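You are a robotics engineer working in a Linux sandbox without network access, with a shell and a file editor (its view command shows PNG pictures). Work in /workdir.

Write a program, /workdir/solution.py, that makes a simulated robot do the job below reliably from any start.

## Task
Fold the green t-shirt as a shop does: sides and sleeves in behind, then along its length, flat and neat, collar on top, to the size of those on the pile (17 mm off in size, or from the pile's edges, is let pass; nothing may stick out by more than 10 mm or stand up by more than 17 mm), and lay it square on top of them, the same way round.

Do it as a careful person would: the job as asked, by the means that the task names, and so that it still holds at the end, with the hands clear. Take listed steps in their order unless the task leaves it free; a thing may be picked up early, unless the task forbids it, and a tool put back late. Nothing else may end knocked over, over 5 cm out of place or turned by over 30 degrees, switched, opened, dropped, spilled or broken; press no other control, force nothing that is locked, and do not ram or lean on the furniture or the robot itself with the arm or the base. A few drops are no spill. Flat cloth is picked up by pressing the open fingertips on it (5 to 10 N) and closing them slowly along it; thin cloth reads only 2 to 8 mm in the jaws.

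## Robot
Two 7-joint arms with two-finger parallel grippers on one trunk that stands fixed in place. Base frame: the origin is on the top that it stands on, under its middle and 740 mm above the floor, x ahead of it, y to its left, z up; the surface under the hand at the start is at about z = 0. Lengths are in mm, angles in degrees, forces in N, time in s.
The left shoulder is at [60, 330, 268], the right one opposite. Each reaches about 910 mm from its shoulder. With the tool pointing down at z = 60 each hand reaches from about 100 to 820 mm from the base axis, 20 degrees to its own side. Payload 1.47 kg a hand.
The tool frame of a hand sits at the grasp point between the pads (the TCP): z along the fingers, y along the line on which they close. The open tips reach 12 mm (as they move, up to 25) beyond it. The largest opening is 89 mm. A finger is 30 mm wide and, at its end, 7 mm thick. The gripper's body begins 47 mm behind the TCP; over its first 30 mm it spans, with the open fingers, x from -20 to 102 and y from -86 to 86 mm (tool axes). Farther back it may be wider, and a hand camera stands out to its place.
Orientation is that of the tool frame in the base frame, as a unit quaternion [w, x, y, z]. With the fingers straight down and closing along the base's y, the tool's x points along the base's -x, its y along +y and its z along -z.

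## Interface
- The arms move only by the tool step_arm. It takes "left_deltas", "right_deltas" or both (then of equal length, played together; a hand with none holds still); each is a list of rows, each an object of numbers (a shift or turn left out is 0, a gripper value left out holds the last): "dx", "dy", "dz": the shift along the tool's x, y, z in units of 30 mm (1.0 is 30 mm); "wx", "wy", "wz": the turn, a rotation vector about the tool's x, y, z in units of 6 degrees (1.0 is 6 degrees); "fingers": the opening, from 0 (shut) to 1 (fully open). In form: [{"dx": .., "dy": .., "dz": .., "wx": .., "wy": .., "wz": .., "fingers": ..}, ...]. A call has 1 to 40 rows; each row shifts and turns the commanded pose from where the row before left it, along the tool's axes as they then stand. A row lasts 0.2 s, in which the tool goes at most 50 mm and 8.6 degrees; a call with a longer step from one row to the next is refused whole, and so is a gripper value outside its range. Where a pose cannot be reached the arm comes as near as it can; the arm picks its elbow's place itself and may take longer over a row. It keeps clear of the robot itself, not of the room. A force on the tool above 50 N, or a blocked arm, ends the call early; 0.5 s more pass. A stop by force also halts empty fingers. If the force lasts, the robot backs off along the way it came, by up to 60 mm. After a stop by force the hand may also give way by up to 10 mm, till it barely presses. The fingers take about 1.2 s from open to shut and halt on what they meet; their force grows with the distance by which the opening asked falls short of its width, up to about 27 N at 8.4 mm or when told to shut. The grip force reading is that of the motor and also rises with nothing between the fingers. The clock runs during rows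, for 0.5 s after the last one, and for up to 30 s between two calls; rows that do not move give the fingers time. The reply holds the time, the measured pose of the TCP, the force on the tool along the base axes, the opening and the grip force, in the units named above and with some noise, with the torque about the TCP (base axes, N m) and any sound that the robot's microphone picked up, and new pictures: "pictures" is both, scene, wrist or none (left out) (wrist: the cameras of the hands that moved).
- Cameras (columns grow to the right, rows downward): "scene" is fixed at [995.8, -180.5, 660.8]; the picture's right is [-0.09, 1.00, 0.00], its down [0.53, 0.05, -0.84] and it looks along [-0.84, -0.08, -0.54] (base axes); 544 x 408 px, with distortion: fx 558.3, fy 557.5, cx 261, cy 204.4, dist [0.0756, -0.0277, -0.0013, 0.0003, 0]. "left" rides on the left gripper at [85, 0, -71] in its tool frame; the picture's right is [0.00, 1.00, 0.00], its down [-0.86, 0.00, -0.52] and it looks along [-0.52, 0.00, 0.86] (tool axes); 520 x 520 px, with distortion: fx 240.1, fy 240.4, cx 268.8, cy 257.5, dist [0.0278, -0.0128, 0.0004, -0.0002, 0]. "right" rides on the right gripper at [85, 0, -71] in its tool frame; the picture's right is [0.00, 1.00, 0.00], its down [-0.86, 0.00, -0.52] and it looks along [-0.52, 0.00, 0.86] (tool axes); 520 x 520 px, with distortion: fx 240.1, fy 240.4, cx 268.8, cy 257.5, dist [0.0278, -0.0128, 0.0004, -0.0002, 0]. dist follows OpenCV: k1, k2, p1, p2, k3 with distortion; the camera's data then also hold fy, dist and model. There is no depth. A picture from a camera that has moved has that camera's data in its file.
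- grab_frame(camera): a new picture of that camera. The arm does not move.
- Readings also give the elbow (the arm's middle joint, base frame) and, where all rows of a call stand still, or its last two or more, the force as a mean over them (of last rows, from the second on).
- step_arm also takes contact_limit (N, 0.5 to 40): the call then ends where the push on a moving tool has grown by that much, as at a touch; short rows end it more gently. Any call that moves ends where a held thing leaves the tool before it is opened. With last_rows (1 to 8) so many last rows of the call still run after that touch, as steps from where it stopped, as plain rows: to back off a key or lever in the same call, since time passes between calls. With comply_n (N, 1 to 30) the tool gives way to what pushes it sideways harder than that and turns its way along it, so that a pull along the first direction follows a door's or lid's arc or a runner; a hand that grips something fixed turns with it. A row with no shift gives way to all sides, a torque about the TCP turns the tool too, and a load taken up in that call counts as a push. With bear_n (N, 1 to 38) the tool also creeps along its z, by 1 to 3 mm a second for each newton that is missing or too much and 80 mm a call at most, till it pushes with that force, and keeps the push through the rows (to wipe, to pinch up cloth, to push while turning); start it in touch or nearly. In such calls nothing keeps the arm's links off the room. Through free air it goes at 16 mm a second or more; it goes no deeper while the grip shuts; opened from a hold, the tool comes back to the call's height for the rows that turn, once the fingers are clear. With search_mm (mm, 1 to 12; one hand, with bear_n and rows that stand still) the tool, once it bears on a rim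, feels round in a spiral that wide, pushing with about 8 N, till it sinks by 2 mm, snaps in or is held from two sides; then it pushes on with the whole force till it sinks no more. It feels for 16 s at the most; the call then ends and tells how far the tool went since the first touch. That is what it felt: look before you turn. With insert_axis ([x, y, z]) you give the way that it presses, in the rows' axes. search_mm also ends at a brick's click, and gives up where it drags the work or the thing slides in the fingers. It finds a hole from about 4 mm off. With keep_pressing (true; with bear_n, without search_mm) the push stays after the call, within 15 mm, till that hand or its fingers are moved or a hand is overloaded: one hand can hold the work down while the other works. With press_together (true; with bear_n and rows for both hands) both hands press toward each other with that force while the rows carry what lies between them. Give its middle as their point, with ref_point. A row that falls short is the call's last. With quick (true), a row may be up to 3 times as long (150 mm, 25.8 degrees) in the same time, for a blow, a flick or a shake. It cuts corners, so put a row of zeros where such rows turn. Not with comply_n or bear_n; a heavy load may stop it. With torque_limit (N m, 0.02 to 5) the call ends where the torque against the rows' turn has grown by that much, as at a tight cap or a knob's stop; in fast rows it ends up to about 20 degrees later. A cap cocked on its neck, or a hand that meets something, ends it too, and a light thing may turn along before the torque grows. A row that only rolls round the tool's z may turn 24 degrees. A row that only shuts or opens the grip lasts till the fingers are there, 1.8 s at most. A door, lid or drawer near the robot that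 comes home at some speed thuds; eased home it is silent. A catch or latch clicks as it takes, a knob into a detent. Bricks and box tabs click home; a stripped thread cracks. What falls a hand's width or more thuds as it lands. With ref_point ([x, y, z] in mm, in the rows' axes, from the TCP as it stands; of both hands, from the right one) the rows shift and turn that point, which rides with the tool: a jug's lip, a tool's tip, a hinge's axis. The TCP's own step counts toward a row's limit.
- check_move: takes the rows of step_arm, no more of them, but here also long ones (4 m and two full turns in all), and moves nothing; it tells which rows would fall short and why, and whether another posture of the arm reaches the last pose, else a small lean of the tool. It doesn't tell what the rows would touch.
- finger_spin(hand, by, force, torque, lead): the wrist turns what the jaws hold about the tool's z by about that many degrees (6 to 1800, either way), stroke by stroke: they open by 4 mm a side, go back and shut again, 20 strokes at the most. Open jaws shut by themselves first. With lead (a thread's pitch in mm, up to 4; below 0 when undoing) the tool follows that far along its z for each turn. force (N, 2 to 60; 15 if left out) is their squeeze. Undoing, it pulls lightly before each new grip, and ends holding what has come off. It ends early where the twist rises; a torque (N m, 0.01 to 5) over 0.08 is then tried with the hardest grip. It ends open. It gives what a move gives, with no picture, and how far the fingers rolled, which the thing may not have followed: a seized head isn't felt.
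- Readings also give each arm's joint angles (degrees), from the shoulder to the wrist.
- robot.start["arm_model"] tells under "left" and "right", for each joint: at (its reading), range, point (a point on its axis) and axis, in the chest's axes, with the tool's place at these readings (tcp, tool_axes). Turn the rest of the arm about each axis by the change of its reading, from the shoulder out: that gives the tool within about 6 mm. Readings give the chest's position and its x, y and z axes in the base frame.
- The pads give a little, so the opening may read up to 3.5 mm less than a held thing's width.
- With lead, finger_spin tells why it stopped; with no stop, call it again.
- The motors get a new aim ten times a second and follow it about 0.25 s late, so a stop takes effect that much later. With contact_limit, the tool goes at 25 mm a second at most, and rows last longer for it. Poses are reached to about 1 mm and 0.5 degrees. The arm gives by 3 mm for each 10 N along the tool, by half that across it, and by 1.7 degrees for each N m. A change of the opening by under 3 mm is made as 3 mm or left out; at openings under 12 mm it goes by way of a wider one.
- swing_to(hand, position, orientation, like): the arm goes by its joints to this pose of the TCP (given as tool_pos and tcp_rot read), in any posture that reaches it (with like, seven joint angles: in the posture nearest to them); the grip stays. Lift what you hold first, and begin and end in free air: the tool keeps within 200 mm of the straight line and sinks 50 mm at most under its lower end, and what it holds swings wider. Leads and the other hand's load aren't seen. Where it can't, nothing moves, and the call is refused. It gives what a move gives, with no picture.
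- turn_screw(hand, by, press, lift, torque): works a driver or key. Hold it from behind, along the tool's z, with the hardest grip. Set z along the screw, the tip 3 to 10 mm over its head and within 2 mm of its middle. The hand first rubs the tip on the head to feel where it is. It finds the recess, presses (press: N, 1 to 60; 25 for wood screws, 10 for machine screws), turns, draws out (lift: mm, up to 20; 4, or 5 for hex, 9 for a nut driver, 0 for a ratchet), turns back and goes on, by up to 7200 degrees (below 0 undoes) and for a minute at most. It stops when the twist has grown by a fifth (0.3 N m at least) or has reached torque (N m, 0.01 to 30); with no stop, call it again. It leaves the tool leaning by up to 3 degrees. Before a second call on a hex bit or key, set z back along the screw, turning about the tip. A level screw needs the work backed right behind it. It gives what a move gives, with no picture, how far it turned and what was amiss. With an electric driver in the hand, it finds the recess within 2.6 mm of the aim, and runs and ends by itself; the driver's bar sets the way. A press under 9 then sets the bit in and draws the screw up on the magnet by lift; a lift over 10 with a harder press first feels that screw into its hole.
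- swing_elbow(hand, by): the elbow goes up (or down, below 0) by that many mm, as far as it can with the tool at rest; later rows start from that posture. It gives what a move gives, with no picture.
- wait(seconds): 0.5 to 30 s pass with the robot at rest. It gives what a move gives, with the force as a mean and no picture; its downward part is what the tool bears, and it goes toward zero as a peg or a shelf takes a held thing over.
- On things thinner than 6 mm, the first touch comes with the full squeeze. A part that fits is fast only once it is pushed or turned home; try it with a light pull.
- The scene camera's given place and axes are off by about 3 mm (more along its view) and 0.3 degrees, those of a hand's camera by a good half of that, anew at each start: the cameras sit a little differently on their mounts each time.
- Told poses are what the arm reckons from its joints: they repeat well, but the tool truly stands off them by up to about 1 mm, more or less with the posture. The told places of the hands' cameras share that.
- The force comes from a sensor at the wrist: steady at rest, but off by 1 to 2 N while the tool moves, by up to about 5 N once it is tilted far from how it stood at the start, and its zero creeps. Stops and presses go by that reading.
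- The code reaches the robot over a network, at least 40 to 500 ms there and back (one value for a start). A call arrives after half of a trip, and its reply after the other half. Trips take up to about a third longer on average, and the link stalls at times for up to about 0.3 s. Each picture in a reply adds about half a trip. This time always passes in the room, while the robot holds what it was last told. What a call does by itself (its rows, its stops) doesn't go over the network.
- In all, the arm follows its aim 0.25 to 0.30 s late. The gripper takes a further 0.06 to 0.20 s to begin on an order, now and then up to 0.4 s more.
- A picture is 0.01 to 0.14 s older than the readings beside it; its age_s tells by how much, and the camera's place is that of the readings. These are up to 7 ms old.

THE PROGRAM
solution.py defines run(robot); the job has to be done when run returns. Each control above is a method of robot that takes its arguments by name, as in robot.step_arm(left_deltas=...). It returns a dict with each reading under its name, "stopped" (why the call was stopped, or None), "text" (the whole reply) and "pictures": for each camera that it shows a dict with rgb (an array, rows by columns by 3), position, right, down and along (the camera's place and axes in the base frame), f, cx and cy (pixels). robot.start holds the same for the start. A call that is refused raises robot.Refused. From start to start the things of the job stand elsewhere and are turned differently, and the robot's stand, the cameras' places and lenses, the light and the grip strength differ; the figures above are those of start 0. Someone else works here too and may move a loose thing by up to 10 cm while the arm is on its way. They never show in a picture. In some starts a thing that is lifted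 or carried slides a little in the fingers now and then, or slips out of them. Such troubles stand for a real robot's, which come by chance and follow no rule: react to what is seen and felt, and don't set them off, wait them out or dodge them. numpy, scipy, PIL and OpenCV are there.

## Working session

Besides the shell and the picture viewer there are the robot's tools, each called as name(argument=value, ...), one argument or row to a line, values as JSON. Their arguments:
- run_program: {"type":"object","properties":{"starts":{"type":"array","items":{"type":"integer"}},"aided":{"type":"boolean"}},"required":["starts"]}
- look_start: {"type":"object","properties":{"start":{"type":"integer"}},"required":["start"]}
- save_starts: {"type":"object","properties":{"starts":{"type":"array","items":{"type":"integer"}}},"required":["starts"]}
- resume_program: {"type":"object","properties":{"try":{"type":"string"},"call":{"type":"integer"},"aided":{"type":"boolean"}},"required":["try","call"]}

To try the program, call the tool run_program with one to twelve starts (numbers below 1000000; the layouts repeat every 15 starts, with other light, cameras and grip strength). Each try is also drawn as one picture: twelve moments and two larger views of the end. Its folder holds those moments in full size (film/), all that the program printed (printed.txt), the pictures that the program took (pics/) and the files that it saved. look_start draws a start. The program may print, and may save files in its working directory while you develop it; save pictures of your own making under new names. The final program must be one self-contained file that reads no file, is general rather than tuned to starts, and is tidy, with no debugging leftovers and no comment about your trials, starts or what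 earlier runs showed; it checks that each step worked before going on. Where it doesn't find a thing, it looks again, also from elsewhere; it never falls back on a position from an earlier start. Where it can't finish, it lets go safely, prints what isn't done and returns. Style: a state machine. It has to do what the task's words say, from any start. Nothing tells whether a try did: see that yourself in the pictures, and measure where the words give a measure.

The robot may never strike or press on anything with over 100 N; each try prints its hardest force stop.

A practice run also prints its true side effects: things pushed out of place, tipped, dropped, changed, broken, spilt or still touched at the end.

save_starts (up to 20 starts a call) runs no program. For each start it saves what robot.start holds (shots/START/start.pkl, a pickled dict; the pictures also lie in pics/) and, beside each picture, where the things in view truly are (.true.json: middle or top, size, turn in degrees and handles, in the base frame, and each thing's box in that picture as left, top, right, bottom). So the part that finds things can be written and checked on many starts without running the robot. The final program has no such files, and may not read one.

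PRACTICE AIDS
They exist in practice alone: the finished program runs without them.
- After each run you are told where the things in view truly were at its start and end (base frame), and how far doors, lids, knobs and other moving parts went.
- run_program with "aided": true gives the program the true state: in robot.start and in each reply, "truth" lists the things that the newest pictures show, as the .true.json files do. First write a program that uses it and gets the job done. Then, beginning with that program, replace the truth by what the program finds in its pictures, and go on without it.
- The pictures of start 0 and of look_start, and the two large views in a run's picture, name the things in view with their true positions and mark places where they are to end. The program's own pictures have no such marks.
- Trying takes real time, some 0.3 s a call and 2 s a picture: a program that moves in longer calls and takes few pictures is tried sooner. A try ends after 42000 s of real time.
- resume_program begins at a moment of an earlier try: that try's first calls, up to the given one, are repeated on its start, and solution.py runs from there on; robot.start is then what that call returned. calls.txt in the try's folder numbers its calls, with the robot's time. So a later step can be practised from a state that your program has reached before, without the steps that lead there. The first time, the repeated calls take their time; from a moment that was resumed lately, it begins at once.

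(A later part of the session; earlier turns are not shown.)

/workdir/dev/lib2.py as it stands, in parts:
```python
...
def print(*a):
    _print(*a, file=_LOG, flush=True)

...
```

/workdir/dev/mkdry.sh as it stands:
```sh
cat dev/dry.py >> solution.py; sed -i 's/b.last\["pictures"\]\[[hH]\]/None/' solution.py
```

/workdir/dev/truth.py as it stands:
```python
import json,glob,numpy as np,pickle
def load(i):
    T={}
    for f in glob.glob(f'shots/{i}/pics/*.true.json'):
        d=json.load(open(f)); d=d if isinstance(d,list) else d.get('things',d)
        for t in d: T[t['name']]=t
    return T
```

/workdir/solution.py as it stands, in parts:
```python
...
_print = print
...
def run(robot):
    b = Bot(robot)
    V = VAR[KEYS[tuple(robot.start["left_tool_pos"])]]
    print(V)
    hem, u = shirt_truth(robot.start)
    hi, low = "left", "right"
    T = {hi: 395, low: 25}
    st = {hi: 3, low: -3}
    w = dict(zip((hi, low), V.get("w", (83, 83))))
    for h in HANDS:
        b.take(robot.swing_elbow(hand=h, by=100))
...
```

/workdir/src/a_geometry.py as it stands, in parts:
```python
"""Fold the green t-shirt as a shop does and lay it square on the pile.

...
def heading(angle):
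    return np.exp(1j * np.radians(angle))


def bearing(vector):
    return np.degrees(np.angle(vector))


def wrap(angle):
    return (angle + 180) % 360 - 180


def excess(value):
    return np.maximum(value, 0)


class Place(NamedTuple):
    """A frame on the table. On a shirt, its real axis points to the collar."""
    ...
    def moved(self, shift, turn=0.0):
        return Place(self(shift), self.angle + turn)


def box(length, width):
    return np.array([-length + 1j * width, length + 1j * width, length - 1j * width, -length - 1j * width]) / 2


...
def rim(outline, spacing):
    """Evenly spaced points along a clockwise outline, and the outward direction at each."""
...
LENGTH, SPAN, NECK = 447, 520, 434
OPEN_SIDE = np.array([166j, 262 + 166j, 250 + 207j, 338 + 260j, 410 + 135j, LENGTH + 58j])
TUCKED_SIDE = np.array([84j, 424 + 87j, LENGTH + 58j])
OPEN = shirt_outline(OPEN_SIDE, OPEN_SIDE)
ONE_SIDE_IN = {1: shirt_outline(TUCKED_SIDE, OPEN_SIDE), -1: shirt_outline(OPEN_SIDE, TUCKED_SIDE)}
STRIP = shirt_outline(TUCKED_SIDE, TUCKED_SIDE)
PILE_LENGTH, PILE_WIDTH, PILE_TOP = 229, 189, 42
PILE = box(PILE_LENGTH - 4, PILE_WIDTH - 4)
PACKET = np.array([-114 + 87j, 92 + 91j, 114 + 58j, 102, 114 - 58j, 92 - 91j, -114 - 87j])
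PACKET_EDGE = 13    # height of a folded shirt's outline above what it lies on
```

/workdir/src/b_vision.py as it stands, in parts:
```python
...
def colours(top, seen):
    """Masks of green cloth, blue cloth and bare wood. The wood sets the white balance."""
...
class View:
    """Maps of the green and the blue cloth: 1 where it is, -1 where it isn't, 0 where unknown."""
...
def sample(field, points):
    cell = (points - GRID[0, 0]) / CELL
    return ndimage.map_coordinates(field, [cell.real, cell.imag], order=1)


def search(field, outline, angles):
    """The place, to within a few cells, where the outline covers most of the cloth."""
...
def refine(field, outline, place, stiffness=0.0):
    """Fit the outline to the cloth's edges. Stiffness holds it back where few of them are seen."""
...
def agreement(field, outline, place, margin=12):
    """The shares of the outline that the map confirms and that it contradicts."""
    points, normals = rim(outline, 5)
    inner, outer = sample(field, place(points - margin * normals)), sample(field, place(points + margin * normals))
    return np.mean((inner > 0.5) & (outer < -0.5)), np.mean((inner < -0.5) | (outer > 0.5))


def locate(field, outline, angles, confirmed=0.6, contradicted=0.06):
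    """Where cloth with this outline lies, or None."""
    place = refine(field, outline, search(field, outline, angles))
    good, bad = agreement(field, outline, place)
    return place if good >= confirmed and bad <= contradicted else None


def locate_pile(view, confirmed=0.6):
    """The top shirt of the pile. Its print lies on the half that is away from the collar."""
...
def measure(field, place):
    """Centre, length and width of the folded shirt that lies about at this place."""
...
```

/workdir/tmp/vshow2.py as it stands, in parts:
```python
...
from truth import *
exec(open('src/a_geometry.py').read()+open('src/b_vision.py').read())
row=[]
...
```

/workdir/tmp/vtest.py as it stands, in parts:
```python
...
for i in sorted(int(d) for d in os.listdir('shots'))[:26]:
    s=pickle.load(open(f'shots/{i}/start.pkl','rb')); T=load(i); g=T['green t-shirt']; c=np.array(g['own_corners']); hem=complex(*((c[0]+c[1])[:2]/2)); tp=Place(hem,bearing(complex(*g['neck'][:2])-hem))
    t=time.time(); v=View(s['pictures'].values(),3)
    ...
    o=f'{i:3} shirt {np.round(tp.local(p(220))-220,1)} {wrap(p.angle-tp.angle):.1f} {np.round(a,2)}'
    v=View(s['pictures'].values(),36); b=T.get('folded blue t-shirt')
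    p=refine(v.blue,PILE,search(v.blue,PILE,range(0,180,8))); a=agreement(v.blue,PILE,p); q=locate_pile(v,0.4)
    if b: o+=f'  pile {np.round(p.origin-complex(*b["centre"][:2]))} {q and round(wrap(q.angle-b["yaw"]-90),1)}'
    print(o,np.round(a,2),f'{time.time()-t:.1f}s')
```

View /workdir/tmp/a.png

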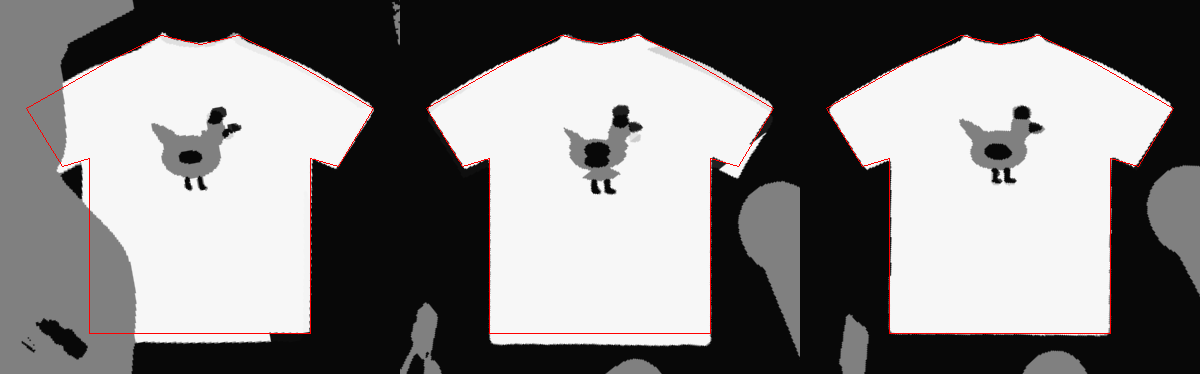

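```bash
cd /workdir && python3 - <<'E'
s=open('src/a_geometry.py').read()
s=s.replace("338 + 260j, 410 + 135j, LENGTH + 58j])","339 + 260j, 378 + 200j, 416 + 132j, LENGTH + 58j])")
open('src/a_geometry.py','w').write(s)
E
cat > src/c_arms.py <<'E'
# ---------------------------------------------------------------- moving

HANDS = ("left", "right")
OTHER = {"left": "right", "right": "left"}
BASE = {"left": 60 + 330j, "right": 60 - 330j}
MAST = 0j
SHOULDER_HEIGHT = 268
TIP = 24.5              # from the TCP to the ends of the nearly shut fingers
WRIST = 271.5           # from the fingertips back to the wrist ...
WRIST_OFFSET = 76       # ... which lies this far off the tool's axis
FULL_OPENING = 89
EMPTY = 1.5             # shut fingers that read less hold nothing


class Stuck(Exception):
    """The job can't go on."""


class Dropped(Exception):
    """The cloth has left the fingers."""


def pose(point, z, yaw, lean=0j):
    """A hand's pose: its fingertips, the way that its camera stands out, and the fingers' lean."""
    return np.array([point.real, point.imag, z, yaw, lean.real, lean.imag])


def spot(poses):
    return poses[..., 0] + 1j * poses[..., 1]


def raised(poses, by):
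    return poses + np.array([0, 0, by, 0, 0, 0])


def tilt(lean):
    return Rotation.from_rotvec([lean.imag, -lean.real, 0], degrees=True).as_matrix()


def tool_frame(p):
    x = heading(p[3])
    axes = tilt(complex(*p[4:])) @ np.array([[x.real, x.imag, 0], [x.imag, -x.real, 0], [0, 0, -1]])
    return p[:3] - TIP * axes[:, 2], axes


def finger_direction(poses):
    """Its level part and its upward part."""
    lean = np.radians(poses[..., 4] + 1j * poses[..., 5])
    return lean * np.sinc(abs(lean) / np.pi), -np.cos(abs(lean))


def wrist_spot(poses):
    return spot(poses) - WRIST * finger_direction(poses)[0]


def twist(hand, poses):
    """About how far the last joint is turned."""
    return poses[..., 3] - bearing(wrist_spot(poses) - BASE[hand])


def strain(hand, poses):
    """How far poses lie outside easy reach, or too near the mast or the other arm's base."""
    level, up = finger_direction(poses)
    tip, wrist = spot(poses), wrist_spot(poses)
    out, height = wrist - BASE[hand], poses[..., 2] - WRIST * up - SHOULDER_HEIGHT
    along = (out * level.conj()).real + height * up
    span = np.hypot(along, np.sqrt(abs(out) ** 2 + height ** 2 - along ** 2) - WRIST_OFFSET)
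    total = excess(span - 620) + excess(175 - span) + excess(195 - abs(out))
    for post, distance in ((BASE[OTHER[hand]], 210), (MAST, 165)):
        total = total + excess(distance - np.minimum(abs(tip - post), abs(wrist - post)))
    return total


def eased(hand, p, direction=None):
    """The pose, leant in this direction (else along the arm) no more than its reach calls for."""
    direction = heading(bearing(spot(p) - BASE[hand])) if direction is None else direction
    leans = np.arange(-26, 27)
    options = p + np.outer(leans, [0, 0, 0, 0, direction.real, direction.imag])
    return options[np.argmin(strain(hand, options) + abs(leans))]


def untwisted(hand, way, step=180):
    """The way with its yaws turned by the multiple of step that suits the last joint best."""
    way = np.array(way)
    turn = twist(hand, way)
    way[..., 3] -= step * round((turn.max() + turn.min()) / 2 / step)
    return way


def resampled(ways, step, turn):
    """The hands' ways cut, in time with each other, into rows of at most this shift and turn."""
    cost = 1e-6
    for way in ways.values():
        shift = np.linalg.norm(np.diff([tool_frame(p)[0] for p in way], axis=0), axis=1)
        cost = np.maximum(cost, np.maximum(shift / step, np.linalg.norm(np.diff(way[:, 3:], axis=0), axis=1) / turn))
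    marks = np.concatenate([[0], np.cumsum(cost)])
    rows = np.linspace(0, marks[-1], int(np.ceil(marks[-1])) + 1)[1:]
    return {hand: np.column_stack([np.interp(rows, marks, column) for column in way.T]) for hand, way in ways.items()}


class Arms:
    """Moves the hands by poses, and keeps the newest readings."""

    def __init__(self, robot):
        self.robot = robot
        self.readings = dict(robot.start)

    def call(self, control, **arguments):
        reply = getattr(self.robot, control)(**arguments)
        self.readings.update(reply)
        return reply

    def tool(self, hand):
        w, x, y, z = self.readings[hand + "_tcp_rot"]
        return np.array(self.readings[hand + "_tool_pos"], float), Rotation.from_quat([x, y, z, w]).as_matrix()

    def pose(self, hand):
        position, axes = self.tool(hand)
        x, y, z = axes[:, 2]
        lean = heading(bearing(complex(x, y))) * np.degrees(np.arccos(min(-z, 1)))
        tip = position + TIP * axes[:, 2]
        p = pose(complex(*tip[:2]), tip[2], bearing(complex(*(tilt(lean).T @ axes[:, 0])[:2])), lean)
        p[3] += 360 * round((self.readings[hand + "_joint angles"][6] - twist(hand, p)) / 360)
        return p

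    def holds(self, hand):
        return self.readings[hand + "_finger_gap"] > EMPTY

    def rows(self, hand, path, opening):
        position, axes = self.tool(hand)
        for p in path:
            next_position, next_axes = tool_frame(p)
            shift = axes.T @ (next_position - position) / 30
            turn = Rotation.from_matrix(axes.T @ next_axes).as_rotvec(degrees=True) / 6
            row = dict(zip(("dx", "dy", "dz", "wx", "wy", "wz"), map(float, (*shift, *turn))))
            yield row if opening is None else {**row, "fingers": opening / FULL_OPENING}
            position, axes = next_position, next_axes

    def go(self, ways, step=40, turn=8, opening=None, carrying=False, **options):
        """Take each hand along its way. A call that ends early is taken up where it ended."""
        paths = resampled({hand: np.vstack([self.pose(hand), way]) for hand, way in ways.items()}, step, turn)
        total, done, hitches = len(next(iter(paths.values()))), 0, 0
        while done < total:
            end = min(done + 40, total)
            rows = {hand + "_deltas": list(self.rows(hand, path[done:end], opening)) for hand, path in paths.items()}
            reply = self.call("step_arm", **rows, **options)
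            if carrying and not all(map(self.holds, ways)):
                raise Dropped
            errors = np.array([self.pose(hand) - path[end - 1] for hand, path in paths.items()])
            if not reply["stopped"] and abs(spot(errors)).max() < 12 and abs(errors[:, 3:]).max() < 6:
                done = end
                continue
            hitches += 1
            if hitches > 3 or (reply["stopped"] and "left the tool" not in reply["stopped"]):
                raise Stuck(reply["stopped"] or "a hand can't get to where it is needed")
            if not reply["stopped"]:
                self.lift_elbows(ways)
            row = re.search(r"row (\d+)", reply["stopped"] or reply["text"])
            done = min(done + int(row[1]), end) - 1 if row else end - 1

    def travel(self, targets, opening=None):
        """Go through free air, round each arm's own base and at the greater of the two heights."""
        ways = {}
        for hand, target in targets.items():
            start = self.pose(hand)
            share = np.linspace(0, 1, 9)
            way = start + np.outer(share, target - start)
            first, last = spot(start) - BASE[hand], spot(target) - BASE[hand]
            arc = BASE[hand] + first * (last / first) ** share
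            way[:, 0], way[:, 1] = arc.real, arc.imag
            way[:, 2] = start[2] + (target[2] - start[2]) * (np.sqrt(share) if target[2] > start[2] else share ** 2)
            ways[hand] = np.array([eased(hand, p) for p in way[1:-1]] + [target])
        self.go(ways, step=45, opening=opening)
        self.lift_elbows(targets)

    def lift_elbows(self, hands):
        for hand in hands:
            self.call("swing_elbow", hand=hand, by=100)

    def rise(self, hands, by, **options):
        self.go({hand: raised(self.pose(hand), by) for hand in hands}, **options)

    def fingers(self, hands, openings, **options):
        rows = [{"fingers": float(opening / FULL_OPENING)} for opening in openings]
        self.call("step_arm", **{hand + "_deltas": rows for hand in hands}, **options)

    def press(self, poses, opening, force):
        """Come down on cloth whose top is about at these poses, and bear on it."""
        self.go({hand: [raised(p, 35), p] for hand, p in poses.items()}, step=30, opening=opening)
        self.fingers(poses, [opening] * 6, bear_n=force)

    def pinch(self, poses, opening):
        """Gather the cloth between the fingers. Tells whether each hand has it."""
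        self.press(poses, opening, PINCH_FORCE)
        self.fingers(poses, [*np.arange(opening - 9, 9, -9), 0, 0], bear_n=PINCH_FORCE)
        return all(map(self.holds, poses))

    def pictures(self, hands):
        return [self.call("grab_frame", camera=hand)["pictures"][hand] for hand in hands]


E
cat > src/d_plan.py <<'E'
# ---------------------------------------------------------------- planning

PINCH_FORCE = 7
TUCK_OPENING = 34
TUCK_PINCHES = (25 + 78j, 395 + 81j)    # at the hem and at the shoulder
TUCK_TAUT = 3                           # each hand pulls outward by this much
# Share of the shift to the work place, distance in from the fold line, height.
TUCK_WAY = ((0, 3, 32), (0.35, 68, 108), (0.7, 135, 158), (1, 195, 190), (1, 174, 162),
            (1, 140, 124), (1, 85, 86), (1, 35, 46), (1, -3, 8))
HALVE_OPENING = 44
HALVE_PINCH = 208 + 62j
HALVE_TAUT = 1.06
HALVE_LEAN = 18                         # keeps the two wrists apart
# Distance toward the collar, height. So low, the shoulders stay on the table and keep their folds.
HALVE_WAY = ((0, 36), (50, 120), (130, 136), (-15, 136), (-105, 41), (-125, 12))
STAGE_DISTANCE = 268                    # from the pile's centre, on its collar side
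LAY_OPENING = 40
LAY_HEIGHT = 160


def stage_for(pile):
    return pile.moved(STAGE_DISTANCE)


class Room:
    """The part of the table that is known to be free, from the things that lie and stand on it."""

    def __init__(self, shirt, pile):
        self.pile = pile
        self.posts = np.array([*BASE.values(), MAST])
        known = np.concatenate([shirt(box(LENGTH, SPAN) + LENGTH / 2), pile(PILE), stage_for(pile)(PILE), self.posts])
        self.bounds = spatial.ConvexHull(np.column_stack([known.real, known.imag])).equations

    def beyond(self, points):
        points = np.asarray(points)[..., None]
        return (points.real * self.bounds[:, 0] + points.imag * self.bounds[:, 1] + self.bounds[:, 2]).max(-1)

    def cloth_cost(self, points):
        """How much cloth at these points would brush something or leave the known table."""
        local = self.pile.local(points)
        along, across = abs(local.real) - PILE_LENGTH / 2, abs(local.imag) - PILE_WIDTH / 2
        to_pile = np.hypot(excess(along), excess(across)) + np.minimum(np.maximum(along, across), 0)
        to_post = abs(points[..., None] - self.posts).min(-1) - 55
        return excess(20 - np.minimum(to_pile, to_post)).max(-1) + 0.4 * excess(self.beyond(points)).max(-1)

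    def hand_cost(self, ways):
        """How awkward the ways are, and how far they take a hand toward a possible wall."""
        total = 0
        for hand, way in ways.items():
            camera = spot(way) - 100 * finger_direction(way)[0] + 115 * heading(way[..., 3])
            outside = np.maximum(self.beyond(wrist_spot(way)), self.beyond(camera) - 50)
            turn = abs(twist(hand, way))
            total += np.max(strain(hand, way) + 0.6 * excess(outside) + 2 * excess(turn - 150) + 0.02 * turn)
        if len(ways) == 2:
            left, right = (wrist_spot(ways[hand]) for hand in HANDS)
            apart = np.maximum(Place(BASE["right"], bearing(right - BASE["right"])).local(left).imag,
                               -Place(BASE["left"], bearing(left - BASE["left"])).local(right).imag)
            total += 0.3 * np.max(excess(100 - apart) + 10 * excess(-apart))
        return total


def hem_and_collar_hands(shirt):
    return HANDS[::-1] if heading(shirt.angle).imag > 0 else HANDS


def far_side(shirt):
    """The side of the shirt, 1 or -1, that is farther from the arms' bases."""
    return max((1, -1), key=lambda side: min(abs(shirt(t + 100j * side) - base)
                                             for t in (0, LENGTH / 2, LENGTH) for base in BASE.values()))


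def tuck_ways(shirt, goal, side):
    """From the pinch on, how the hands tuck this side under and leave the shirt at the goal."""
    ways = {}
    for hand, pinch, taut in zip(hem_and_collar_hands(shirt), TUCK_PINCHES, (-TUCK_TAUT, TUCK_TAUT)):
        way = [pose(shirt(pinch.real + 1j * side * pinch.imag), 0, shirt.angle)]
        for share, inward, z in TUCK_WAY:
            local = pinch.real + taut + 1j * side * (pinch.imag - inward)
            way.append((1 - share) * pose(shirt(local), z, shirt.angle) + share * pose(goal(local), z, goal.angle))
        ways[hand] = untwisted(hand, way)
    return ways


def halve_ways(strip, room):
    """From the pinch on, how the hands roll the lower half in under the upper one."""
    def way(hand, side, facing):
        steps = [(0, 0, 1)] + [(t, z, HALVE_TAUT) for t, z in HALVE_WAY]
        return untwisted(hand, [pose(strip(HALVE_PINCH.real + t + 1j * side * taut * HALVE_PINCH.imag), z, strip.angle + facing,
                                     -1j * side * HALVE_LEAN * heading(strip.angle)) for t, z, taut in steps], 360)

    return min(({"left": way("left", side, facing), "right": way("right", -side, facing)}
                for side in (1, -1) for facing in (90, -90)), key=room.hand_cost)


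def work_place(shirt, side, room):
    """Where the first tuck should leave the shirt, for all the folds to be in reach."""
    outline = rim(ONE_SIDE_IN[side], 20)[0]

    def place(v):
        return shirt.moved(v[0] + 1j * side * v[1] + LENGTH / 2 * (1 - heading(v[2] / 4)), v[2] / 4)

    def cost(v):
        goal = place(v)
        folds = tuck_ways(shirt, goal, side), tuck_ways(goal, goal, -side), halve_ways(goal, room)
        shift = 0.002 * (v[0] ** 2 + v[2] ** 2) + 0.0003 * (v[1] - 30) ** 2
        return sum(map(room.hand_cost, folds)) + room.cloth_cost(goal(outline)) + shift

    first = np.array([0, 80, 0])
    simplex = np.vstack([first, first + np.diag([40, 60, 30])])
    return place(optimize.minimize(cost, first, method="Nelder-Mead", options=dict(initial_simplex=simplex, xatol=1, fatol=0.1)).x)


def slide_places(packet, goal, room):
    """Places through which the folded shirt slides to the goal without brushing anything."""
    outline = rim(PACKET, 15)[0]
    shift = goal.origin - packet.origin
    knots = np.linspace(0, 1, 5)
    straight = np.array([packet.origin.real, packet.origin.imag, packet.angle]) \
        + np.outer(knots, [shift.real, shift.imag, wrap(goal.angle - packet.angle)])

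    def path(v):
        return straight + np.pad(v.reshape(-1, 3), ((1, 1), (0, 0))) * [1, 1, 0.4]

    def cost(v):
        x, y, angle = (np.interp(np.linspace(0, 1, 33), knots, column)[:, None] for column in path(v).T)
        return np.mean(room.cloth_cost(Place(x + 1j * y, angle)(outline)) ** 2) + 0.001 * np.sum(v ** 2)

    return [Place(x + 1j * y, angle) for x, y, angle in path(optimize.minimize(cost, np.zeros(9), method="Powell", tol=0.01).x)]


def lay_way(hand, packet, length, pile):
    """From the pinch to the release, how one hand draws the folded shirt onto the pile."""
    grip = -(length - LAY_OPENING) / 2
    end = -length / 2 + LAY_OPENING - 12
    pile = Place(pile.origin, packet.angle + wrap(pile.angle - packet.angle))
    steps = [(packet, grip, 0), (packet, grip + 10, 41), (packet, grip + 30, LAY_HEIGHT), (pile, end + 115, LAY_HEIGHT),
             (pile, end + 20, PILE_TOP + 34), (pile, end, PILE_TOP + 14), (pile, end - 12, PILE_TOP + 14)]
    return untwisted(hand, [eased(hand, pose(place(t), z, place.angle + 90)) for place, t, z in steps])


def look_pose(hand, point, z, room=None):
    """A pose from which the hand's camera looks straight down on this point."""
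    outward = bearing(point - BASE[hand])
    options = [pose(point + (25 + back) * heading(yaw) + aside, z + 255, yaw, 22 * heading(yaw))
               for yaw in outward + np.arange(-120, 121, 30) for back in (0, -50)
               for aside in np.array([0, 50]) * heading(outward)]

    def cost(p):
        return (room.hand_cost({hand: p}) if room else strain(hand, p)) + 0.1 * abs(spot(p) - point - 25 * heading(p[3]))

    return min(options, key=cost)


def rest_pose(hand):
    outward = 20 if hand == "left" else -20
    return pose(BASE[hand] + 310 * heading(outward), 300, outward)


E
cat > src/e_job.py <<'E'
# ---------------------------------------------------------------- the job

MOST_VISITS = 8     # to any one state


class Job:
    """Each state is a method that does one step and returns the next state."""

    def __init__(self, robot):
        self.arms = Arms(robot)
        self.sighting = list(robot.start["pictures"].values())
        self.shirt = self.pile = self.room = None
        self.side = 1           # the side that is tucked first
        self.hand = "left"      # the hand that takes the folded shirt to the pile
        self.length = self.width = 0

    def look_at(self, hand, point, z):
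        """A view from straight above a point."""
        target = look_pose(hand, point, z, self.room)
        if abs(spot(self.arms.pose(OTHER[hand])) - spot(target)) < 320:
            self.arms.travel({OTHER[hand]: rest_pose(OTHER[hand])})
        self.arms.travel({hand: target}, FULL_OPENING)
        return View(self.arms.pictures([hand]), z)

    def look_along(self):
        """A view of the whole shirt, from above both of its ends."""
        self.arms.travel({hand: eased(hand, untwisted(hand, pose(self.shirt(t + 30j * self.side), 280, self.shirt.angle)))
                          for hand, t in zip(hem_and_collar_hands(self.shirt), (55, 385))}, TUCK_OPENING)
        return View(self.arms.pictures(HANDS), 6)

    def still_there(self, hands, outline, place, z):
        return agreement(View(self.arms.pictures(hands), z).green, outline, place, margin=22)[1] < 0.05

    def find_shirt(self):
        for point in (None, 350 + 0j, 350 + 350j, 350 - 350j):
            view = View(self.sighting, 3) if point is None else self.look_at("left" if point.imag > 0 else "right", point, 3)
            self.shirt = locate(view.green, OPEN, range(0, 360, 8), 0.35, 0.3)
            if self.shirt:
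                self.side = far_side(self.shirt)
                return self.find_pile
        raise Stuck("the green shirt is not to be seen")

    def look_for_pile(self, first):
        points = [first, self.shirt(LENGTH + 230), self.shirt(-230), 450 + 550j, 450 - 550j, 120 + 600j, 120 - 600j]
        for point in points:
            for _ in range(2):
                hand = min(HANDS, key=lambda h: abs(point - BASE[h]))
                view = self.look_at(hand, point, PILE_TOP - 6)
                pile = locate_pile(view, 0.35)
                if pile is None:
                    break
                if abs(pile.origin - point) < 50:
                    return pile
                point = pile.origin
        raise Stuck("the pile is not to be seen")

    def find_pile(self):
        glimpse = locate(View(self.sighting, PILE_TOP - 6).blue, PILE, range(0, 180, 8), 0.22, 0.4)
        self.pile = self.look_for_pile(glimpse.origin if glimpse else self.shirt(LENGTH + 230))
        return self.inspect

    def inspect(self):
        """See how far the folding has got."""
        view = self.look_along()
        angles = self.shirt.angle + np.arange(-40, 41, 8)
        for outline, state in ((OPEN, self.tuck_first_side), (ONE_SIDE_IN[self.side], self.tuck_second_side), (STRIP, self.halve)):
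            place = locate(view.green, outline, angles, 0.5, 0.12)
            if place:
                self.shirt = place
                return state
        raise Stuck("the shirt lies in no shape that can be folded on")

    def take(self, ways, opening, top, outline, z):
        """Pinch the shirt at the start of the ways and lift it a little. Tells whether that worked."""
        arms = self.arms
        arms.go({hand: [raised(way[0], 75)] for hand, way in ways.items()}, opening=opening)
        if not self.still_there(ways, outline, self.shirt, z):
            return False
        if arms.pinch({hand: raised(way[0], top) for hand, way in ways.items()}, opening):
            try:
                arms.go({hand: way[1] for hand, way in ways.items()}, step=20, carrying=True)
                return True
            except Dropped:
                arms.go({hand: raised(way[0], top) for hand, way in ways.items()}, step=20)
        arms.fingers(ways, [opening] * 2)
        arms.rise(ways, 60)
        return False

    def tuck(self, side, goal, outline):
        arms, axis = self.arms, heading(self.shirt.angle)
        ways = {hand: np.array([eased(hand, p, axis) for p in way]) for hand, way in tuck_ways(self.shirt, goal, side).items()}
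        if self.take(ways, TUCK_OPENING, 8, outline, 4):
            arms.go({hand: way[2:] for hand, way in ways.items()}, step=23, carrying=True)
            arms.fingers(HANDS, [22])
            arms.go({hand: way[-1] + pose(5j * side * axis, 37, 0) for hand, way in ways.items()}, step=35)
            self.shirt = goal
        return self.inspect

    def tuck_first_side(self):
        self.room = Room(self.shirt, self.pile)
        return self.tuck(self.side, work_place(self.shirt, self.side, self.room), OPEN)

    def tuck_second_side(self):
        return self.tuck(-self.side, self.shirt, ONE_SIDE_IN[self.side])

    def halve(self):
        arms, strip, axis = self.arms, self.shirt, heading(self.shirt.angle)
        ways = {hand: np.array([eased(hand, p, axis) for p in way]) for hand, way in halve_ways(strip, self.room).items()}
        apart = {hand: spot(ways[hand][0] - ways[OTHER[hand]][0]) * 0.2 for hand in HANDS}
        arms.go({hand: ways[hand][0] + pose(apart[hand] + 40 * sign * axis, 170, 0)
                 for hand, sign in zip(hem_and_collar_hands(strip), (-1, 1))}, opening=HALVE_OPENING)
        arms.lift_elbows(HANDS)
        if not self.take(ways, HALVE_OPENING, 16, STRIP, 10):
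            arms.go({hand: ways[hand][0] + pose(apart[hand] + 60 * sign * axis, 170, 0)
                     for hand, sign in zip(hem_and_collar_hands(strip), (-1, 1))})
            return self.inspect
        arms.go({hand: way[2:] for hand, way in ways.items()}, step=20, carrying=True)
        arms.fingers(HANDS, [40])
        arms.go({hand: [way[-1] + pose(10 * axis, 38, 0), way[-1] + pose(apart[hand] + 30 * axis, 130, 0)]
                 for hand, way in ways.items()}, step=35)
        self.shirt = strip.moved(HALVE_PINCH.real + HALVE_WAY[-1][0] + 95)
        self.hand = min(HANDS, key=lambda hand: self.room.hand_cost(
            {hand: np.vstack([untwisted(hand, pose(self.shirt.origin, 10, strip.angle)),
                              lay_way(hand, stage_for(self.pile), PILE_LENGTH, self.pile)])}))
        arms.travel({hand: rest_pose(hand) for hand in HANDS})
        return self.stage

    def see_packet(self, view):
        place = locate(view.green, PACKET, self.shirt.angle + np.arange(-24, 25, 8), 0.4, 0.45)
        if place is None:
            raise Stuck("the folded shirt has lost its shape")
        self.shirt, self.length, self.width = measure(view.green, place)

    def push(self, places, z, force):
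        """Bear on the folded shirt with open fingers and slide it through these places."""
        arms, hand = self.arms, self.hand
        way = untwisted(hand, [pose(place.origin, z, place.angle + SLIDE_YAW) for place in places])
        way = np.array([eased(hand, p, heading(p[3])) for p in way])
        arms.travel({hand: raised(way[0], 90)}, 80)
        arms.press({hand: way[0]}, 80, force)
        arms.go({hand: raised(way[1:], arms.pose(hand)[2] - z)}, step=22, turn=5, bear_n=force)
        arms.rise([hand], 50)

    def stage(self):
        """Bring the folded shirt in line with the pile, on its collar side."""
        self.pile = self.room.pile = self.look_for_pile(self.pile.origin)
        self.see_packet(self.look_at(self.hand, self.shirt.origin, PACKET_EDGE))
        for _ in range(3):
            stage = stage_for(self.pile)
            offset = stage.local(self.shirt.origin)
            if -12 < offset.real < 40 and abs(offset.imag) < 15 and abs(wrap(self.shirt.angle - stage.angle)) < 6:
                return self.lay
            self.push(slide_places(self.shirt, stage, self.room), 12, 9)
            self.shirt = stage
            self.see_packet(self.look_at(self.hand, stage.origin, PACKET_EDGE))
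        return self.stage

    def lay(self):
        arms, hand = self.arms, self.hand
        way = lay_way(hand, self.shirt, self.length, self.pile)
        arms.travel({hand: raised(way[0], 130)}, LAY_OPENING)
        if not self.take({hand: way}, LAY_OPENING, 22, PACKET, PACKET_EDGE):
            return self.stage
        arms.go({hand: way[2:-1]}, step=15, turn=5, carrying=True)
        arms.go({hand: way[-1]}, step=5, opening=LAY_OPENING)
        arms.rise([hand], 60)
        self.shirt = self.pile
        return self.square

    def square(self):
        """Nudge the shirt till its edges are over the pile's."""
        for _ in range(3):
            self.see_packet(self.look_at(self.hand, self.pile.origin, PILE_TOP + PACKET_EDGE))
            goal = Place(self.pile.origin, self.shirt.angle + wrap(self.pile.angle - self.shirt.angle))
            if abs(goal(PILE) - self.shirt(PILE)).max() < SQUARE_ENOUGH:
                break
            self.push([self.shirt, goal], PILE_TOP + 12, 5)
        return self.pat

    def pat(self):
        arms, hand = self.arms, self.hand
        for local in PATS:
            p = pose(self.shirt(local), PILE_TOP + 22, self.shirt.angle + 90)
            p = eased(hand, untwisted(hand, p))
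            if strain(hand, p) < 5 and abs(spot(p) - BASE[hand]) > 150:
                if arms.pose(hand)[2] > 150:
                    arms.travel({hand: raised(p, 60)}, 0)
                arms.press({hand: p}, 0, 12)
                arms.rise([hand], 35)
        return self.check

    def check(self):
        self.see_packet(self.look_at(self.hand, self.pile.origin, PILE_TOP + PACKET_EDGE))
        return None

    def withdraw(self):
        """Open the hands and take them clear."""
        low = [hand for hand in HANDS if self.arms.pose(hand)[2] < 200]
        if low:
            self.arms.fingers(low, [TUCK_OPENING] * 3)
            self.arms.rise(low, 70)


SLIDE_YAW = 0
SQUARE_ENOUGH = 7
PATS = (-95, -95 + 35j, -95 + 66j, -95 - 35j, -95 - 66j, -65)


def run(robot):
    job = Job(robot)
    state, visits = job.find_shirt, Counter()
    try:
        job.arms.lift_elbows(HANDS)
        while state:
            visits[state] += 1
            if visits[state] > MOST_VISITS:
                raise Stuck("it has been tried too often")
            state = state()
    except (Stuck, Dropped, robot.Refused) as reason:
        print(f"Not done: stopped at '{state.__name__}': {reason}")
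    job.withdraw()
E
cat > tmp/ptest.py <<'E'
import sys,time,os; sys.path.insert(0,'dev')
from truth import *
exec(''.join(open(f'src/{f}.py').read() for f in 'a_geometry b_vision c_arms d_plan'.split()))
ims=[]
def draw(im,pts,col,closed=True): cv2.polylines(im,[np.int32(np.column_stack([(900-np.imag(pts))/5,(850-np.real(pts))/5]))],closed,col,1,cv2.LINE_AA)
for i in range(15):
    T=load(i); g=T['green t-shirt']; c=np.array(g['own_corners']); hem=complex(*((c[0]+c[1])[:2]/2)); sh=Place(hem,bearing(complex(*g['neck'][:2])-hem))
    b=T.get('folded blue t-shirt') or dict(centre=[65,541],yaw=-67); pile=Place(complex(*b['centre'][:2]),wrap(b['yaw']+90))
    t=time.time(); room=Room(sh,pile); side=far_side(sh); w=work_place(sh,side,room)
    F=tuck_ways(sh,w,side),tuck_ways(w,w,-side),halve_ways(w,room)
    pk=w.moved(HALVE_PINCH.real+HALVE_WAY[-1][0]+95); S=slide_places(pk,stage_for(pile),room)
    hc={h:room.hand_cost({h:np.vstack([untwisted(h,pose(pk.origin,10,w.angle)),lay_way(h,stage_for(pile),229,pile)])}) for h in HANDS}; H=min(hc,key=hc.get)
    print(i,side,np.round(sh.local(w(223))-223),round(w.angle-sh.angle),[round(room.hand_cost(f)) for f in F],[round(max(strain(h,x).max() for h,x in f.items())) for f in F],round(room.cloth_cost(w(rim(ONE_SIDE_IN[side],20)[0]))),'tw',[round(abs(twist(h,x)).max()) for h,x in F[2].items()],H,round(hc[H]),'slide',[round(room.cloth_cost(p(rim(PACKET,15)[0]))) for p in S],f'{time.time()-t:.1f}s')
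    im=np.full((190,360,3),255,np.uint8)
    if hem.real<150 and sh.angle<0: draw(im,np.array([900-380j,-100+620j]),(0,0,0)); draw(im,np.array([400-870j,-200-270j]),(0,0,0))
    else: draw(im,np.array([638+900j,638-900j]),(0,0,0))
    draw(im,sh(OPEN),(180,220,180)); draw(im,w(ONE_SIDE_IN[side]),(0,160,0)); draw(im,pile(PILE),(255,0,0))
    for a,b in zip(S,S[1:]):
        for k in (0,.5): draw(im,Place(a.origin*(1-k)+b.origin*k,a.angle*(1-k)+b.angle*k)(PACKET),(0,170,255))
    draw(im,S[-1](PACKET),(0,0,255))
    for p in room.posts: draw(im,p+60*heading(np.arange(0,360,30)),(0,0,0))
    for h,x in F[2].items(): draw(im,wrist_spot(x),(255,0,255) if h=='left' else (128,128,0),False)
    cv2.putText(im,str(i),(3,15),0,.5,(0,0,0)); ims.append(im)
ims.append(ims[0]*0)
cv2.imwrite('tmp/a.png',np.vstack([np.hstack(ims[k:k+4]) for k in range(0,16,4)]))
E
python3 tmp/ptest.py
```

```text
Traceback (most recent call last):
  File "/workdir/tmp/ptest.py", line 9, in <module>
    t=time.time(); room=Room(sh,pile); side=far_side(sh); w=work_place(sh,side,room)
                                                            ~~~~~~~~~~^^^^^^^^^^^^^^
  File "<string>", line 516, in work_place
  File "<string>", line 510, in cost
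  File "<string>", line 486, in tuck_ways
  File "<string>", line 290, in untwisted
  File "<string>", line 263, in twist
  File "<string>", line 258, in wrist_spot
  File "<string>", line 253, in finger_direction
TypeError: ufunc 'radians' not supported for the input types, and the inputs could not be safely coerced to any supported types according to the casting rule ''safe''
```

View /workdir/tmp/a.png

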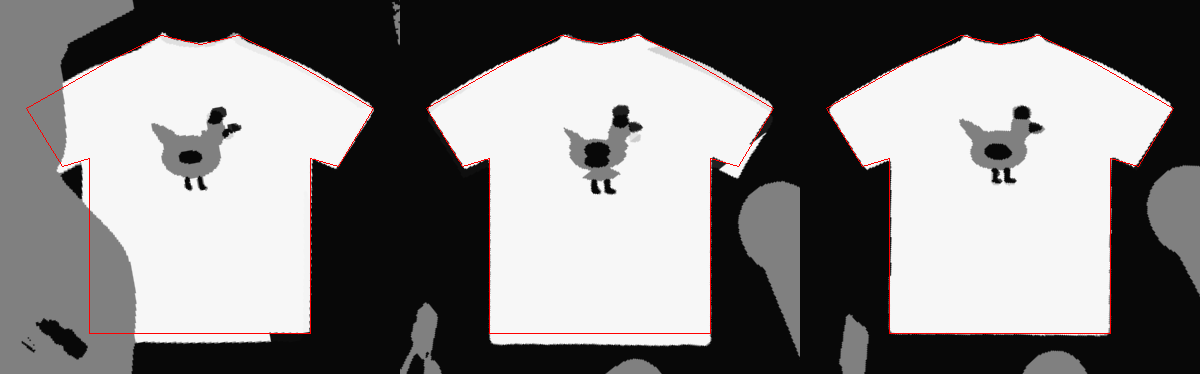

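```bash
cd /workdir && sed -i 's/lean = np.radians(poses\[..., 4\] + 1j \* poses\[..., 5\])/lean = np.radians(poses[..., 4]) + 1j * np.radians(poses[..., 5])/' src/c_arms.py && python3 tmp/ptest.py
```

```text
0 1 (23+121j) 0 [2, 2, 17] [0, 0, 1] 0 tw [88, 42] right 2 slide [0, 0, 0, 3, 0] 0.4s
1 -1 (4-76j) 0 [3, 3, 2] [0, 0, 0] 0 tw [64, 56] left 1 slide [0, 0, 0, 2, 0] 0.3s
2 -1 (25-81j) -2 [3, 3, 2] [0, 1, 0] 0 tw [51, 64] left 2 slide [0, 0, 0, 7, 0] 0.5s
3 1 (47+106j) -1 [2, 2, 8] [0, 0, 1] 0 tw [84, 38] right 2 slide [0, 0, 0, 2, 0] 0.4s
4 1 (57+114j) -5 [9, 2, 18] [7, 0, 0] 0 tw [84, 37] right 2 slide [0, 0, 0, 4, 0] 0.4s
5 -1 (-5-80j) 2 [3, 3, 2] [0, 0, 0] 0 tw [42, 68] left 1 slide [0, 0, 0, 1, 0] 0.4s
6 -1 (-11-109j) 0 [3, 3, 2] [0, 0, 0] 0 tw [42, 71] left 1 slide [0, 0, 0, 0, 0] 0.2s
7 -1 (5-71j) 0 [3, 3, 2] [0, 0, 1] 0 tw [64, 57] left 1 slide [0, 0, 0, 16, 0] 0.3s
8 -1 (41-114j) -3 [28, 8, 28] [0, 0, 0] 30 tw [69, 29] left 2 slide [0, 0, 0, 0, 0] 0.3s
9 -1 (-10-122j) -3 [3, 3, 2] [0, 0, 0] 0 tw [44, 58] left 1 slide [0, 0, 0, 0, 0] 0.2s
10 -1 (-14-82j) 3 [3, 3, 2] [0, 0, 0] 0 tw [42, 65] left 2 slide [0, 0, 0, 8, 0] 0.5s
11 -1 (-6-84j) -2 [3, 3, 2] [0, 0, 0] 0 tw [66, 54] left 1 slide [0, 0, 0, 0, 0] 0.3s
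12 1 (53+105j) 0 [2, 2, 7] [0, 0, 0] 0 tw [85, 39] right 2 slide [0, 0, 0, 1, 0] 0.4s
13 -1 (36-111j) 1 [3, 3, 2] [0, 0, 0] 0 tw [66, 53] left 1 slide [0, 0, 0, 10, 0] 0.4s
14 -1 (-6-103j) -1 [3, 3, 2] [0, 0, 0] 0 tw [44, 60] left 1 slide [0, 0, 0, 0, 0] 0.3s
```

View /workdir/tmp/a.png

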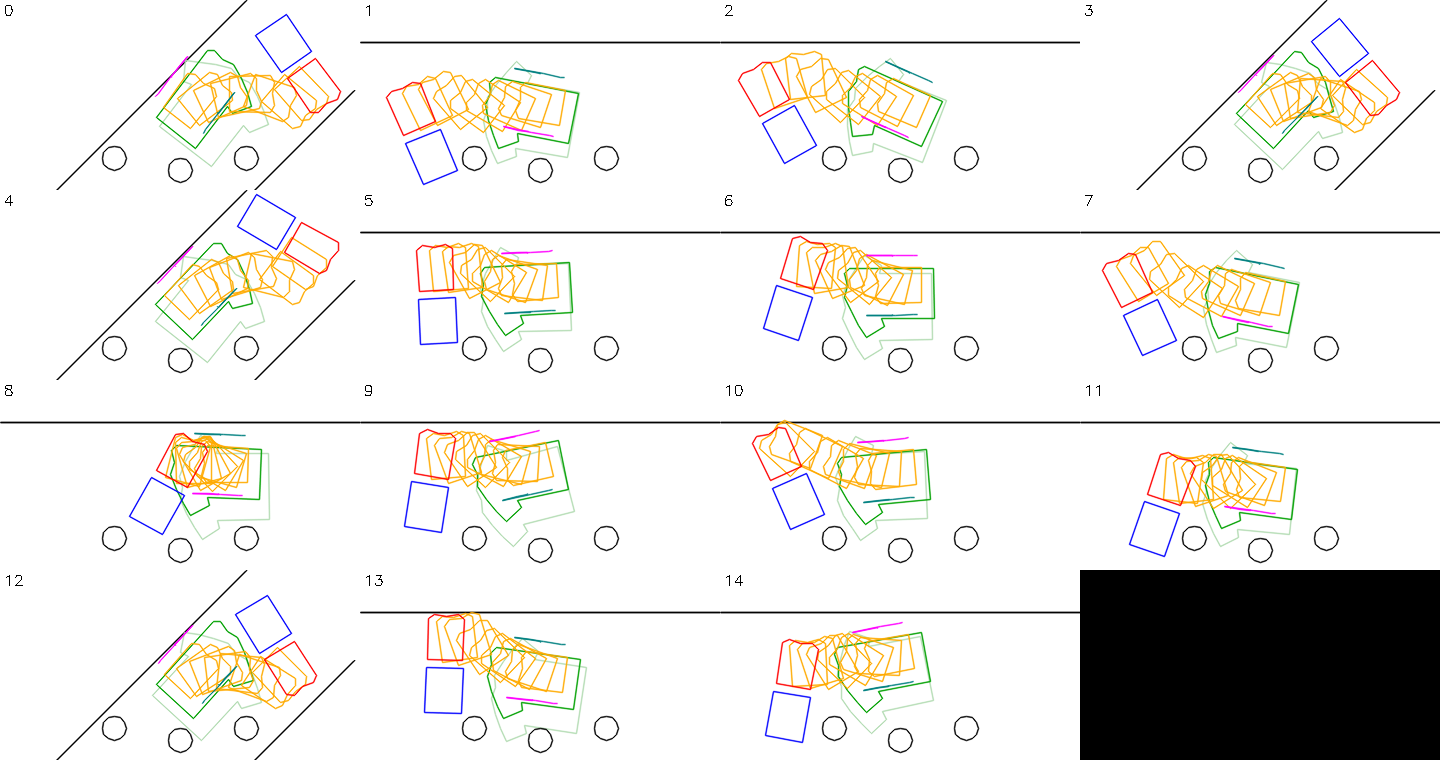

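```bash
cd /workdir && sed -i 's/+ room.cloth_cost(goal(outline)) + shift/+ 2 * room.cloth_cost(goal(outline)) + shift/' src/d_plan.py && cat > dev/debug.py <<'E'


# ================= development only
import time as _time
_LOG = open("log.txt", "w"); _print = print; _D = dict(n=0, job=None, state="", t0=_time.time())
def print(*a):
    _print(*a, file=_LOG, flush=True)
    if str(a[0]).startswith("Not done"): _print(*a)
def _c(z): return f"({z.real:.0f},{z.imag:.0f})"
def _p(p): return "None" if p is None else f"{_c(p.origin)}@{p.angle:.1f}"
_look_down = look_down
_Vinit = View.__init__
def _vi(self, pictures, z):
    pictures = list(pictures); _Vinit(self, pictures, z); _D["pics"], _D["z"] = pictures, z
View.__init__ = _vi
def _save(tag, place, outline, big):
    num = den = 0
    for pic in _D["pics"]:
        top, f = _look_down(pic, _D["z"]); g, b, w = colours(top, f > 0); f = f * (0.01 + (g | b | w))
        num = num + top * f[..., None]; den = den + f
    top = num / (den[..., None] + 1e-15)
    k, o = (2.0, 223) if big else (1.0, 0)
    L = o + k * (np.arange(160, -160, -1)[:, None] + 1j * np.arange(150, -150, -1))
    im = np.dstack([sample(top[..., c], place(L)) for c in (2, 1, 0)]).astype(np.uint8)
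    cv2.polylines(im, [np.int32(np.column_stack([150 - outline.imag / k, 160 - (outline.real - o) / k]))], True, (0, 255, 255))
    cv2.imwrite(f"top_{tag}.png", im); _D["n"] += 1; cv2.imwrite(f"seq_{_D['n']:02}_{tag}.png", im)
def _truth(place, z=0):
    T = _D["job"].arms.readings.get("truth") or []
    s = ""
    for t in T:
        if "green" in t["name"]:
            f = lambda p: _c(place.local(complex(*p[:2])))
            s += f" own {''.join(f(p) for p in t['own_corners'])} neck {f(t['neck'])} top {t['top_z'] - z:.0f}"
        elif "blue" in t["name"] and z:
            s += f" blue {_c(place.local(complex(*t['centre'][:2])))}@{wrap(t['yaw'] + 90 - place.angle):.0f}"
    return s
_locate = locate
def locate(field, outline, angles, *a):
    p = refine(field, outline, search(field, outline, angles)); g = agreement(field, outline, p); r = _locate(field, outline, angles, *a)
    name = next((k for k, v in dict(open=OPEN, strip=STRIP, pile=PILE, packet=PACKET).items() if v is outline), "half")
    if r or _D["state"] != "inspect" or name == "strip":
        extra = ""
        if name in ("half", "strip"):
            S = np.arange(-130, 131)
            for t in (12, 100, 200, 300, 400):
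                m = S[(sample(field, p(t + 1j * S)) > 0)]
                if len(m): extra += f" {m.min()}/{m.max()}"
        print(f"  FIT {name} {'ok' if r else 'NO'} {_p(p)} {g[0]:.2f}/{g[1]:.2f}{extra}", _truth(p) if name in ("half", "strip") else "")
        if name != "packet": _save(name, p, outline, name != "pile")
    return r
_see = Job.see_packet
def _see_packet(self, view):
    on = _D["z"] > 40
    try:
        _see(self, view)
    finally:
        ref = self.pile if on else self.shirt
        tag = dict(stage="folded" if not _D.get("folded") else "staged", square="laid" if not _D.get("laid") else "end").get(_D["state"], "end"); _D[tag] = 1
        S = np.arange(-130, 131); prof = []
        for t in (-100, -50, 0, 40, 75):
            m = S[(sample(view.green, self.shirt(t + 1j * S)) > 0)]
            prof.append(int(np.ptp(m)) if len(m) else 0)
        tgt = self.pile if on else stage_for(self.pile)
        off = f"off {_c(tgt.local(self.shirt.origin))}@{wrap(self.shirt.angle - tgt.angle):.1f}" if tag != "folded" else ""
        print(f"  PACK {tag} {self.length:.0f}x{self.width:.0f} {prof} {off}", _truth(ref, 42 * on))
        _save(tag, ref, box(229, 189), False)
Job.see_packet = _see_packet
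_still = Job.still_there
def _still_there(self, hands, outline, place, z):
    r = _still(self, hands, outline, place, z)
    g = agreement(View(_D["pics"], z).green, outline, place, 22)
    print(f"  {'still' if r else 'MOVED'} {g[0]:.2f}/{g[1]:.2f}"); return r
Job.still_there = _still_there
_call = Arms.call
def _calld(self, control, **a):
    r = _call(self, control, **a)
    if r.get("stopped") and not re.search(r"row [123] .*left the tool", r["stopped"]): print("  STOP", control, r["stopped"][:150])
    for l in r["text"].split("\n"):
        if "out of reach" in l or "short by" in l: print("  SHORT", control, l[:220], [np.round(self.pose(h)).astype(int).tolist() for h in HANDS], [np.round(self.readings[h + "_joint angles"]).astype(int).tolist() for h in HANDS])
    return r
Arms.call = _calld
_pinch = Arms.pinch
def _pinchd(self, poses, opening):
    r = _pinch(self, poses, opening)
    print("  pinch" if r else "  EMPTY", [(round(float(self.pose(h)[2]), 1), self.readings[h + "_finger_gap"], round(self.readings[h + "_joint angles"][6]), round(float(twist(h, self.pose(h))))) for h in poses]); return r
Arms.pinch = _pinchd
def _state(name):
    f = getattr(Job, name)
    def g(self):
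        _D["job"], _D["state"] = self, name
        print(f"[{self.arms.readings['clock']:.0f}|{_time.time() - _D['t0']:.0f}] {name}")
        return f(self)
    g.__name__ = name
    setattr(Job, name, g)
for _n in [n for n, f in vars(Job).items() if callable(f) and f.__code__.co_argcount == 1 and n not in ("look_along",)]:
    _state(_n)
_run = run
def run(robot):
    import zlib
    V = VARIANTS[_KEYS.get(tuple(robot.start["left_tool_pos"]), zlib.crc32(str(robot.start["left_tool_pos"]).encode())) % len(VARIANTS)]
    print(V); globals().update(V)
    try:
        _run(robot)
    except Exception:
        import traceback; print("CRASH", traceback.format_exc()); raise
VARIANTS = [{}]
E
cat > dev/build.py <<'E'
import sys,glob,pickle,os
# build.py [final | variants.py] [starts...]
s=''.join(open(f).read() for f in sorted(glob.glob('src/?_*.py')))
a=sys.argv[1:]
if a[:1]!=['final']:
    s+=open('dev/debug.py').read()
    if a and a[0].endswith('.py'): s+=open(a.pop(0)).read()
    s+='\n_KEYS = '+repr({tuple(pickle.load(open(f'shots/{n}/start.pkl','rb'))['left_tool_pos']):i for i,n in enumerate(a)})+'\n'
open('solution.py','w').write(s); compile(s,'solution.py','exec')
E
python3 dev/build.py && python3 -c "
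import os; os.chdir('tmp'); exec(open('../solution.py').read()); _print('ok')"
```

```text
ok
```

run_program(
  starts=[4,8,10],
  aided=true,
)

```text
start 4: the program ran to its end; ended at 11 s after 9 calls; force stops 0; side effects: none; picture: runs/022_start4/film.png
truly, at the start (base frame, mm): green t-shirt middle [271.0, -152.0, 2.0], its own corners (two of the hem, then the upper outer ends) [[193.0, 122.0, 2.0], [-14.0, -138.0, 2.0], [203.0, -421.0, 3.0], [517.0, -26.0, 3.0]], the middle of its top edge [429.0, -279.0, 2.0], 100% lying open; folded blue t-shirt middle [689.0, -433.0, 31.0], turned 150.0 degrees
truly, at the end (base frame, mm): green t-shirt middle [271.0, -152.0, 2.0], its own corners (two of the hem, then the upper outer ends) [[193.0, 122.0, 2.0], [-14.0, -138.0, 2.0], [203.0, -421.0, 3.0], [517.0, -26.0, 3.0]], the middle of its top edge [429.0, -279.0, 2.0], 100% lying open; folded blue t-shirt middle [689.0, -433.0, 31.0], turned 150.0 degrees; folded yellow t-shirt middle [680.0, -443.0, 10.0], turned 147.0 degrees
Not done: stopped at 'find_pile': a hand can't get to where it is needed

start 8: the program ran to its end; ended at 27 s after 15 calls; force stops 0; side effects: none; picture: runs/022_start8/film.png
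truly, at the start (base frame, mm): green t-shirt middle [315.0, -214.0, 2.0], its own corners (two of the hem, then the upper outer ends) [[152.0, -449.0, 2.0], [485.0, -444.0, 3.0], [565.0, -96.0, 2.0], [61.0, -104.0, 3.0]], the middle of its top edge [312.0, -12.0, 2.0], 100% lying open; folded blue t-shirt middle [220.0, 115.0, 32.0], turned -119.0 degrees; folded yellow t-shirt middle [223.0, 108.0, 11.0], turned -122.0 degrees
truly, at the end (base frame, mm): green t-shirt middle [315.0, -214.0, 2.0], its own corners (two of the hem, then the upper outer ends) [[152.0, -449.0, 2.0], [485.0, -444.0, 3.0], [565.0, -96.0, 2.0], [61.0, -104.0, 3.0]], the middle of its top edge [312.0, -12.0, 2.0], 100% lying open; folded blue t-shirt middle [220.0, 115.0, 32.0], turned -119.0 degrees; folded yellow t-shirt middle [223.0, 108.0, 11.0], turned -122.0 degrees
Not done: stopped at 'find_pile': a hand can't get to where it is needed

start 10: the program ran to its end; ended at 21 s after 15 calls; force stops 0; side effects: none; picture: runs/022_start10/film.png
truly, at the start (base frame, mm): green t-shirt middle [315.0, 102.0, 2.0], its own corners (two of the hem, then the upper outer ends) [[159.0, -137.0, 2.0], [492.0, -121.0, 2.0], [561.0, 228.0, 3.0], [57.0, 205.0, 3.0]], the middle of its top edge [305.0, 305.0, 2.0], 100% lying open; folded blue t-shirt middle [241.0, 507.0, 31.0], turned -66.0 degrees; folded yellow t-shirt middle [254.0, 503.0, 10.0], turned -69.0 degrees
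truly, at the end (base frame, mm): green t-shirt middle [315.0, 102.0, 2.0], its own corners (two of the hem, then the upper outer ends) [[159.0, -137.0, 2.0], [492.0, -121.0, 2.0], [561.0, 228.0, 3.0], [57.0, 205.0, 3.0]], the middle of its top edge [305.0, 305.0, 2.0], 100% lying open; folded blue t-shirt middle [241.0, 507.0, 31.0], turned -66.0 degrees; folded yellow t-shirt middle [254.0, 503.0, 10.0], turned -69.0 degrees
Not done: stopped at 'find_pile': a hand can't get to where it is needed
```

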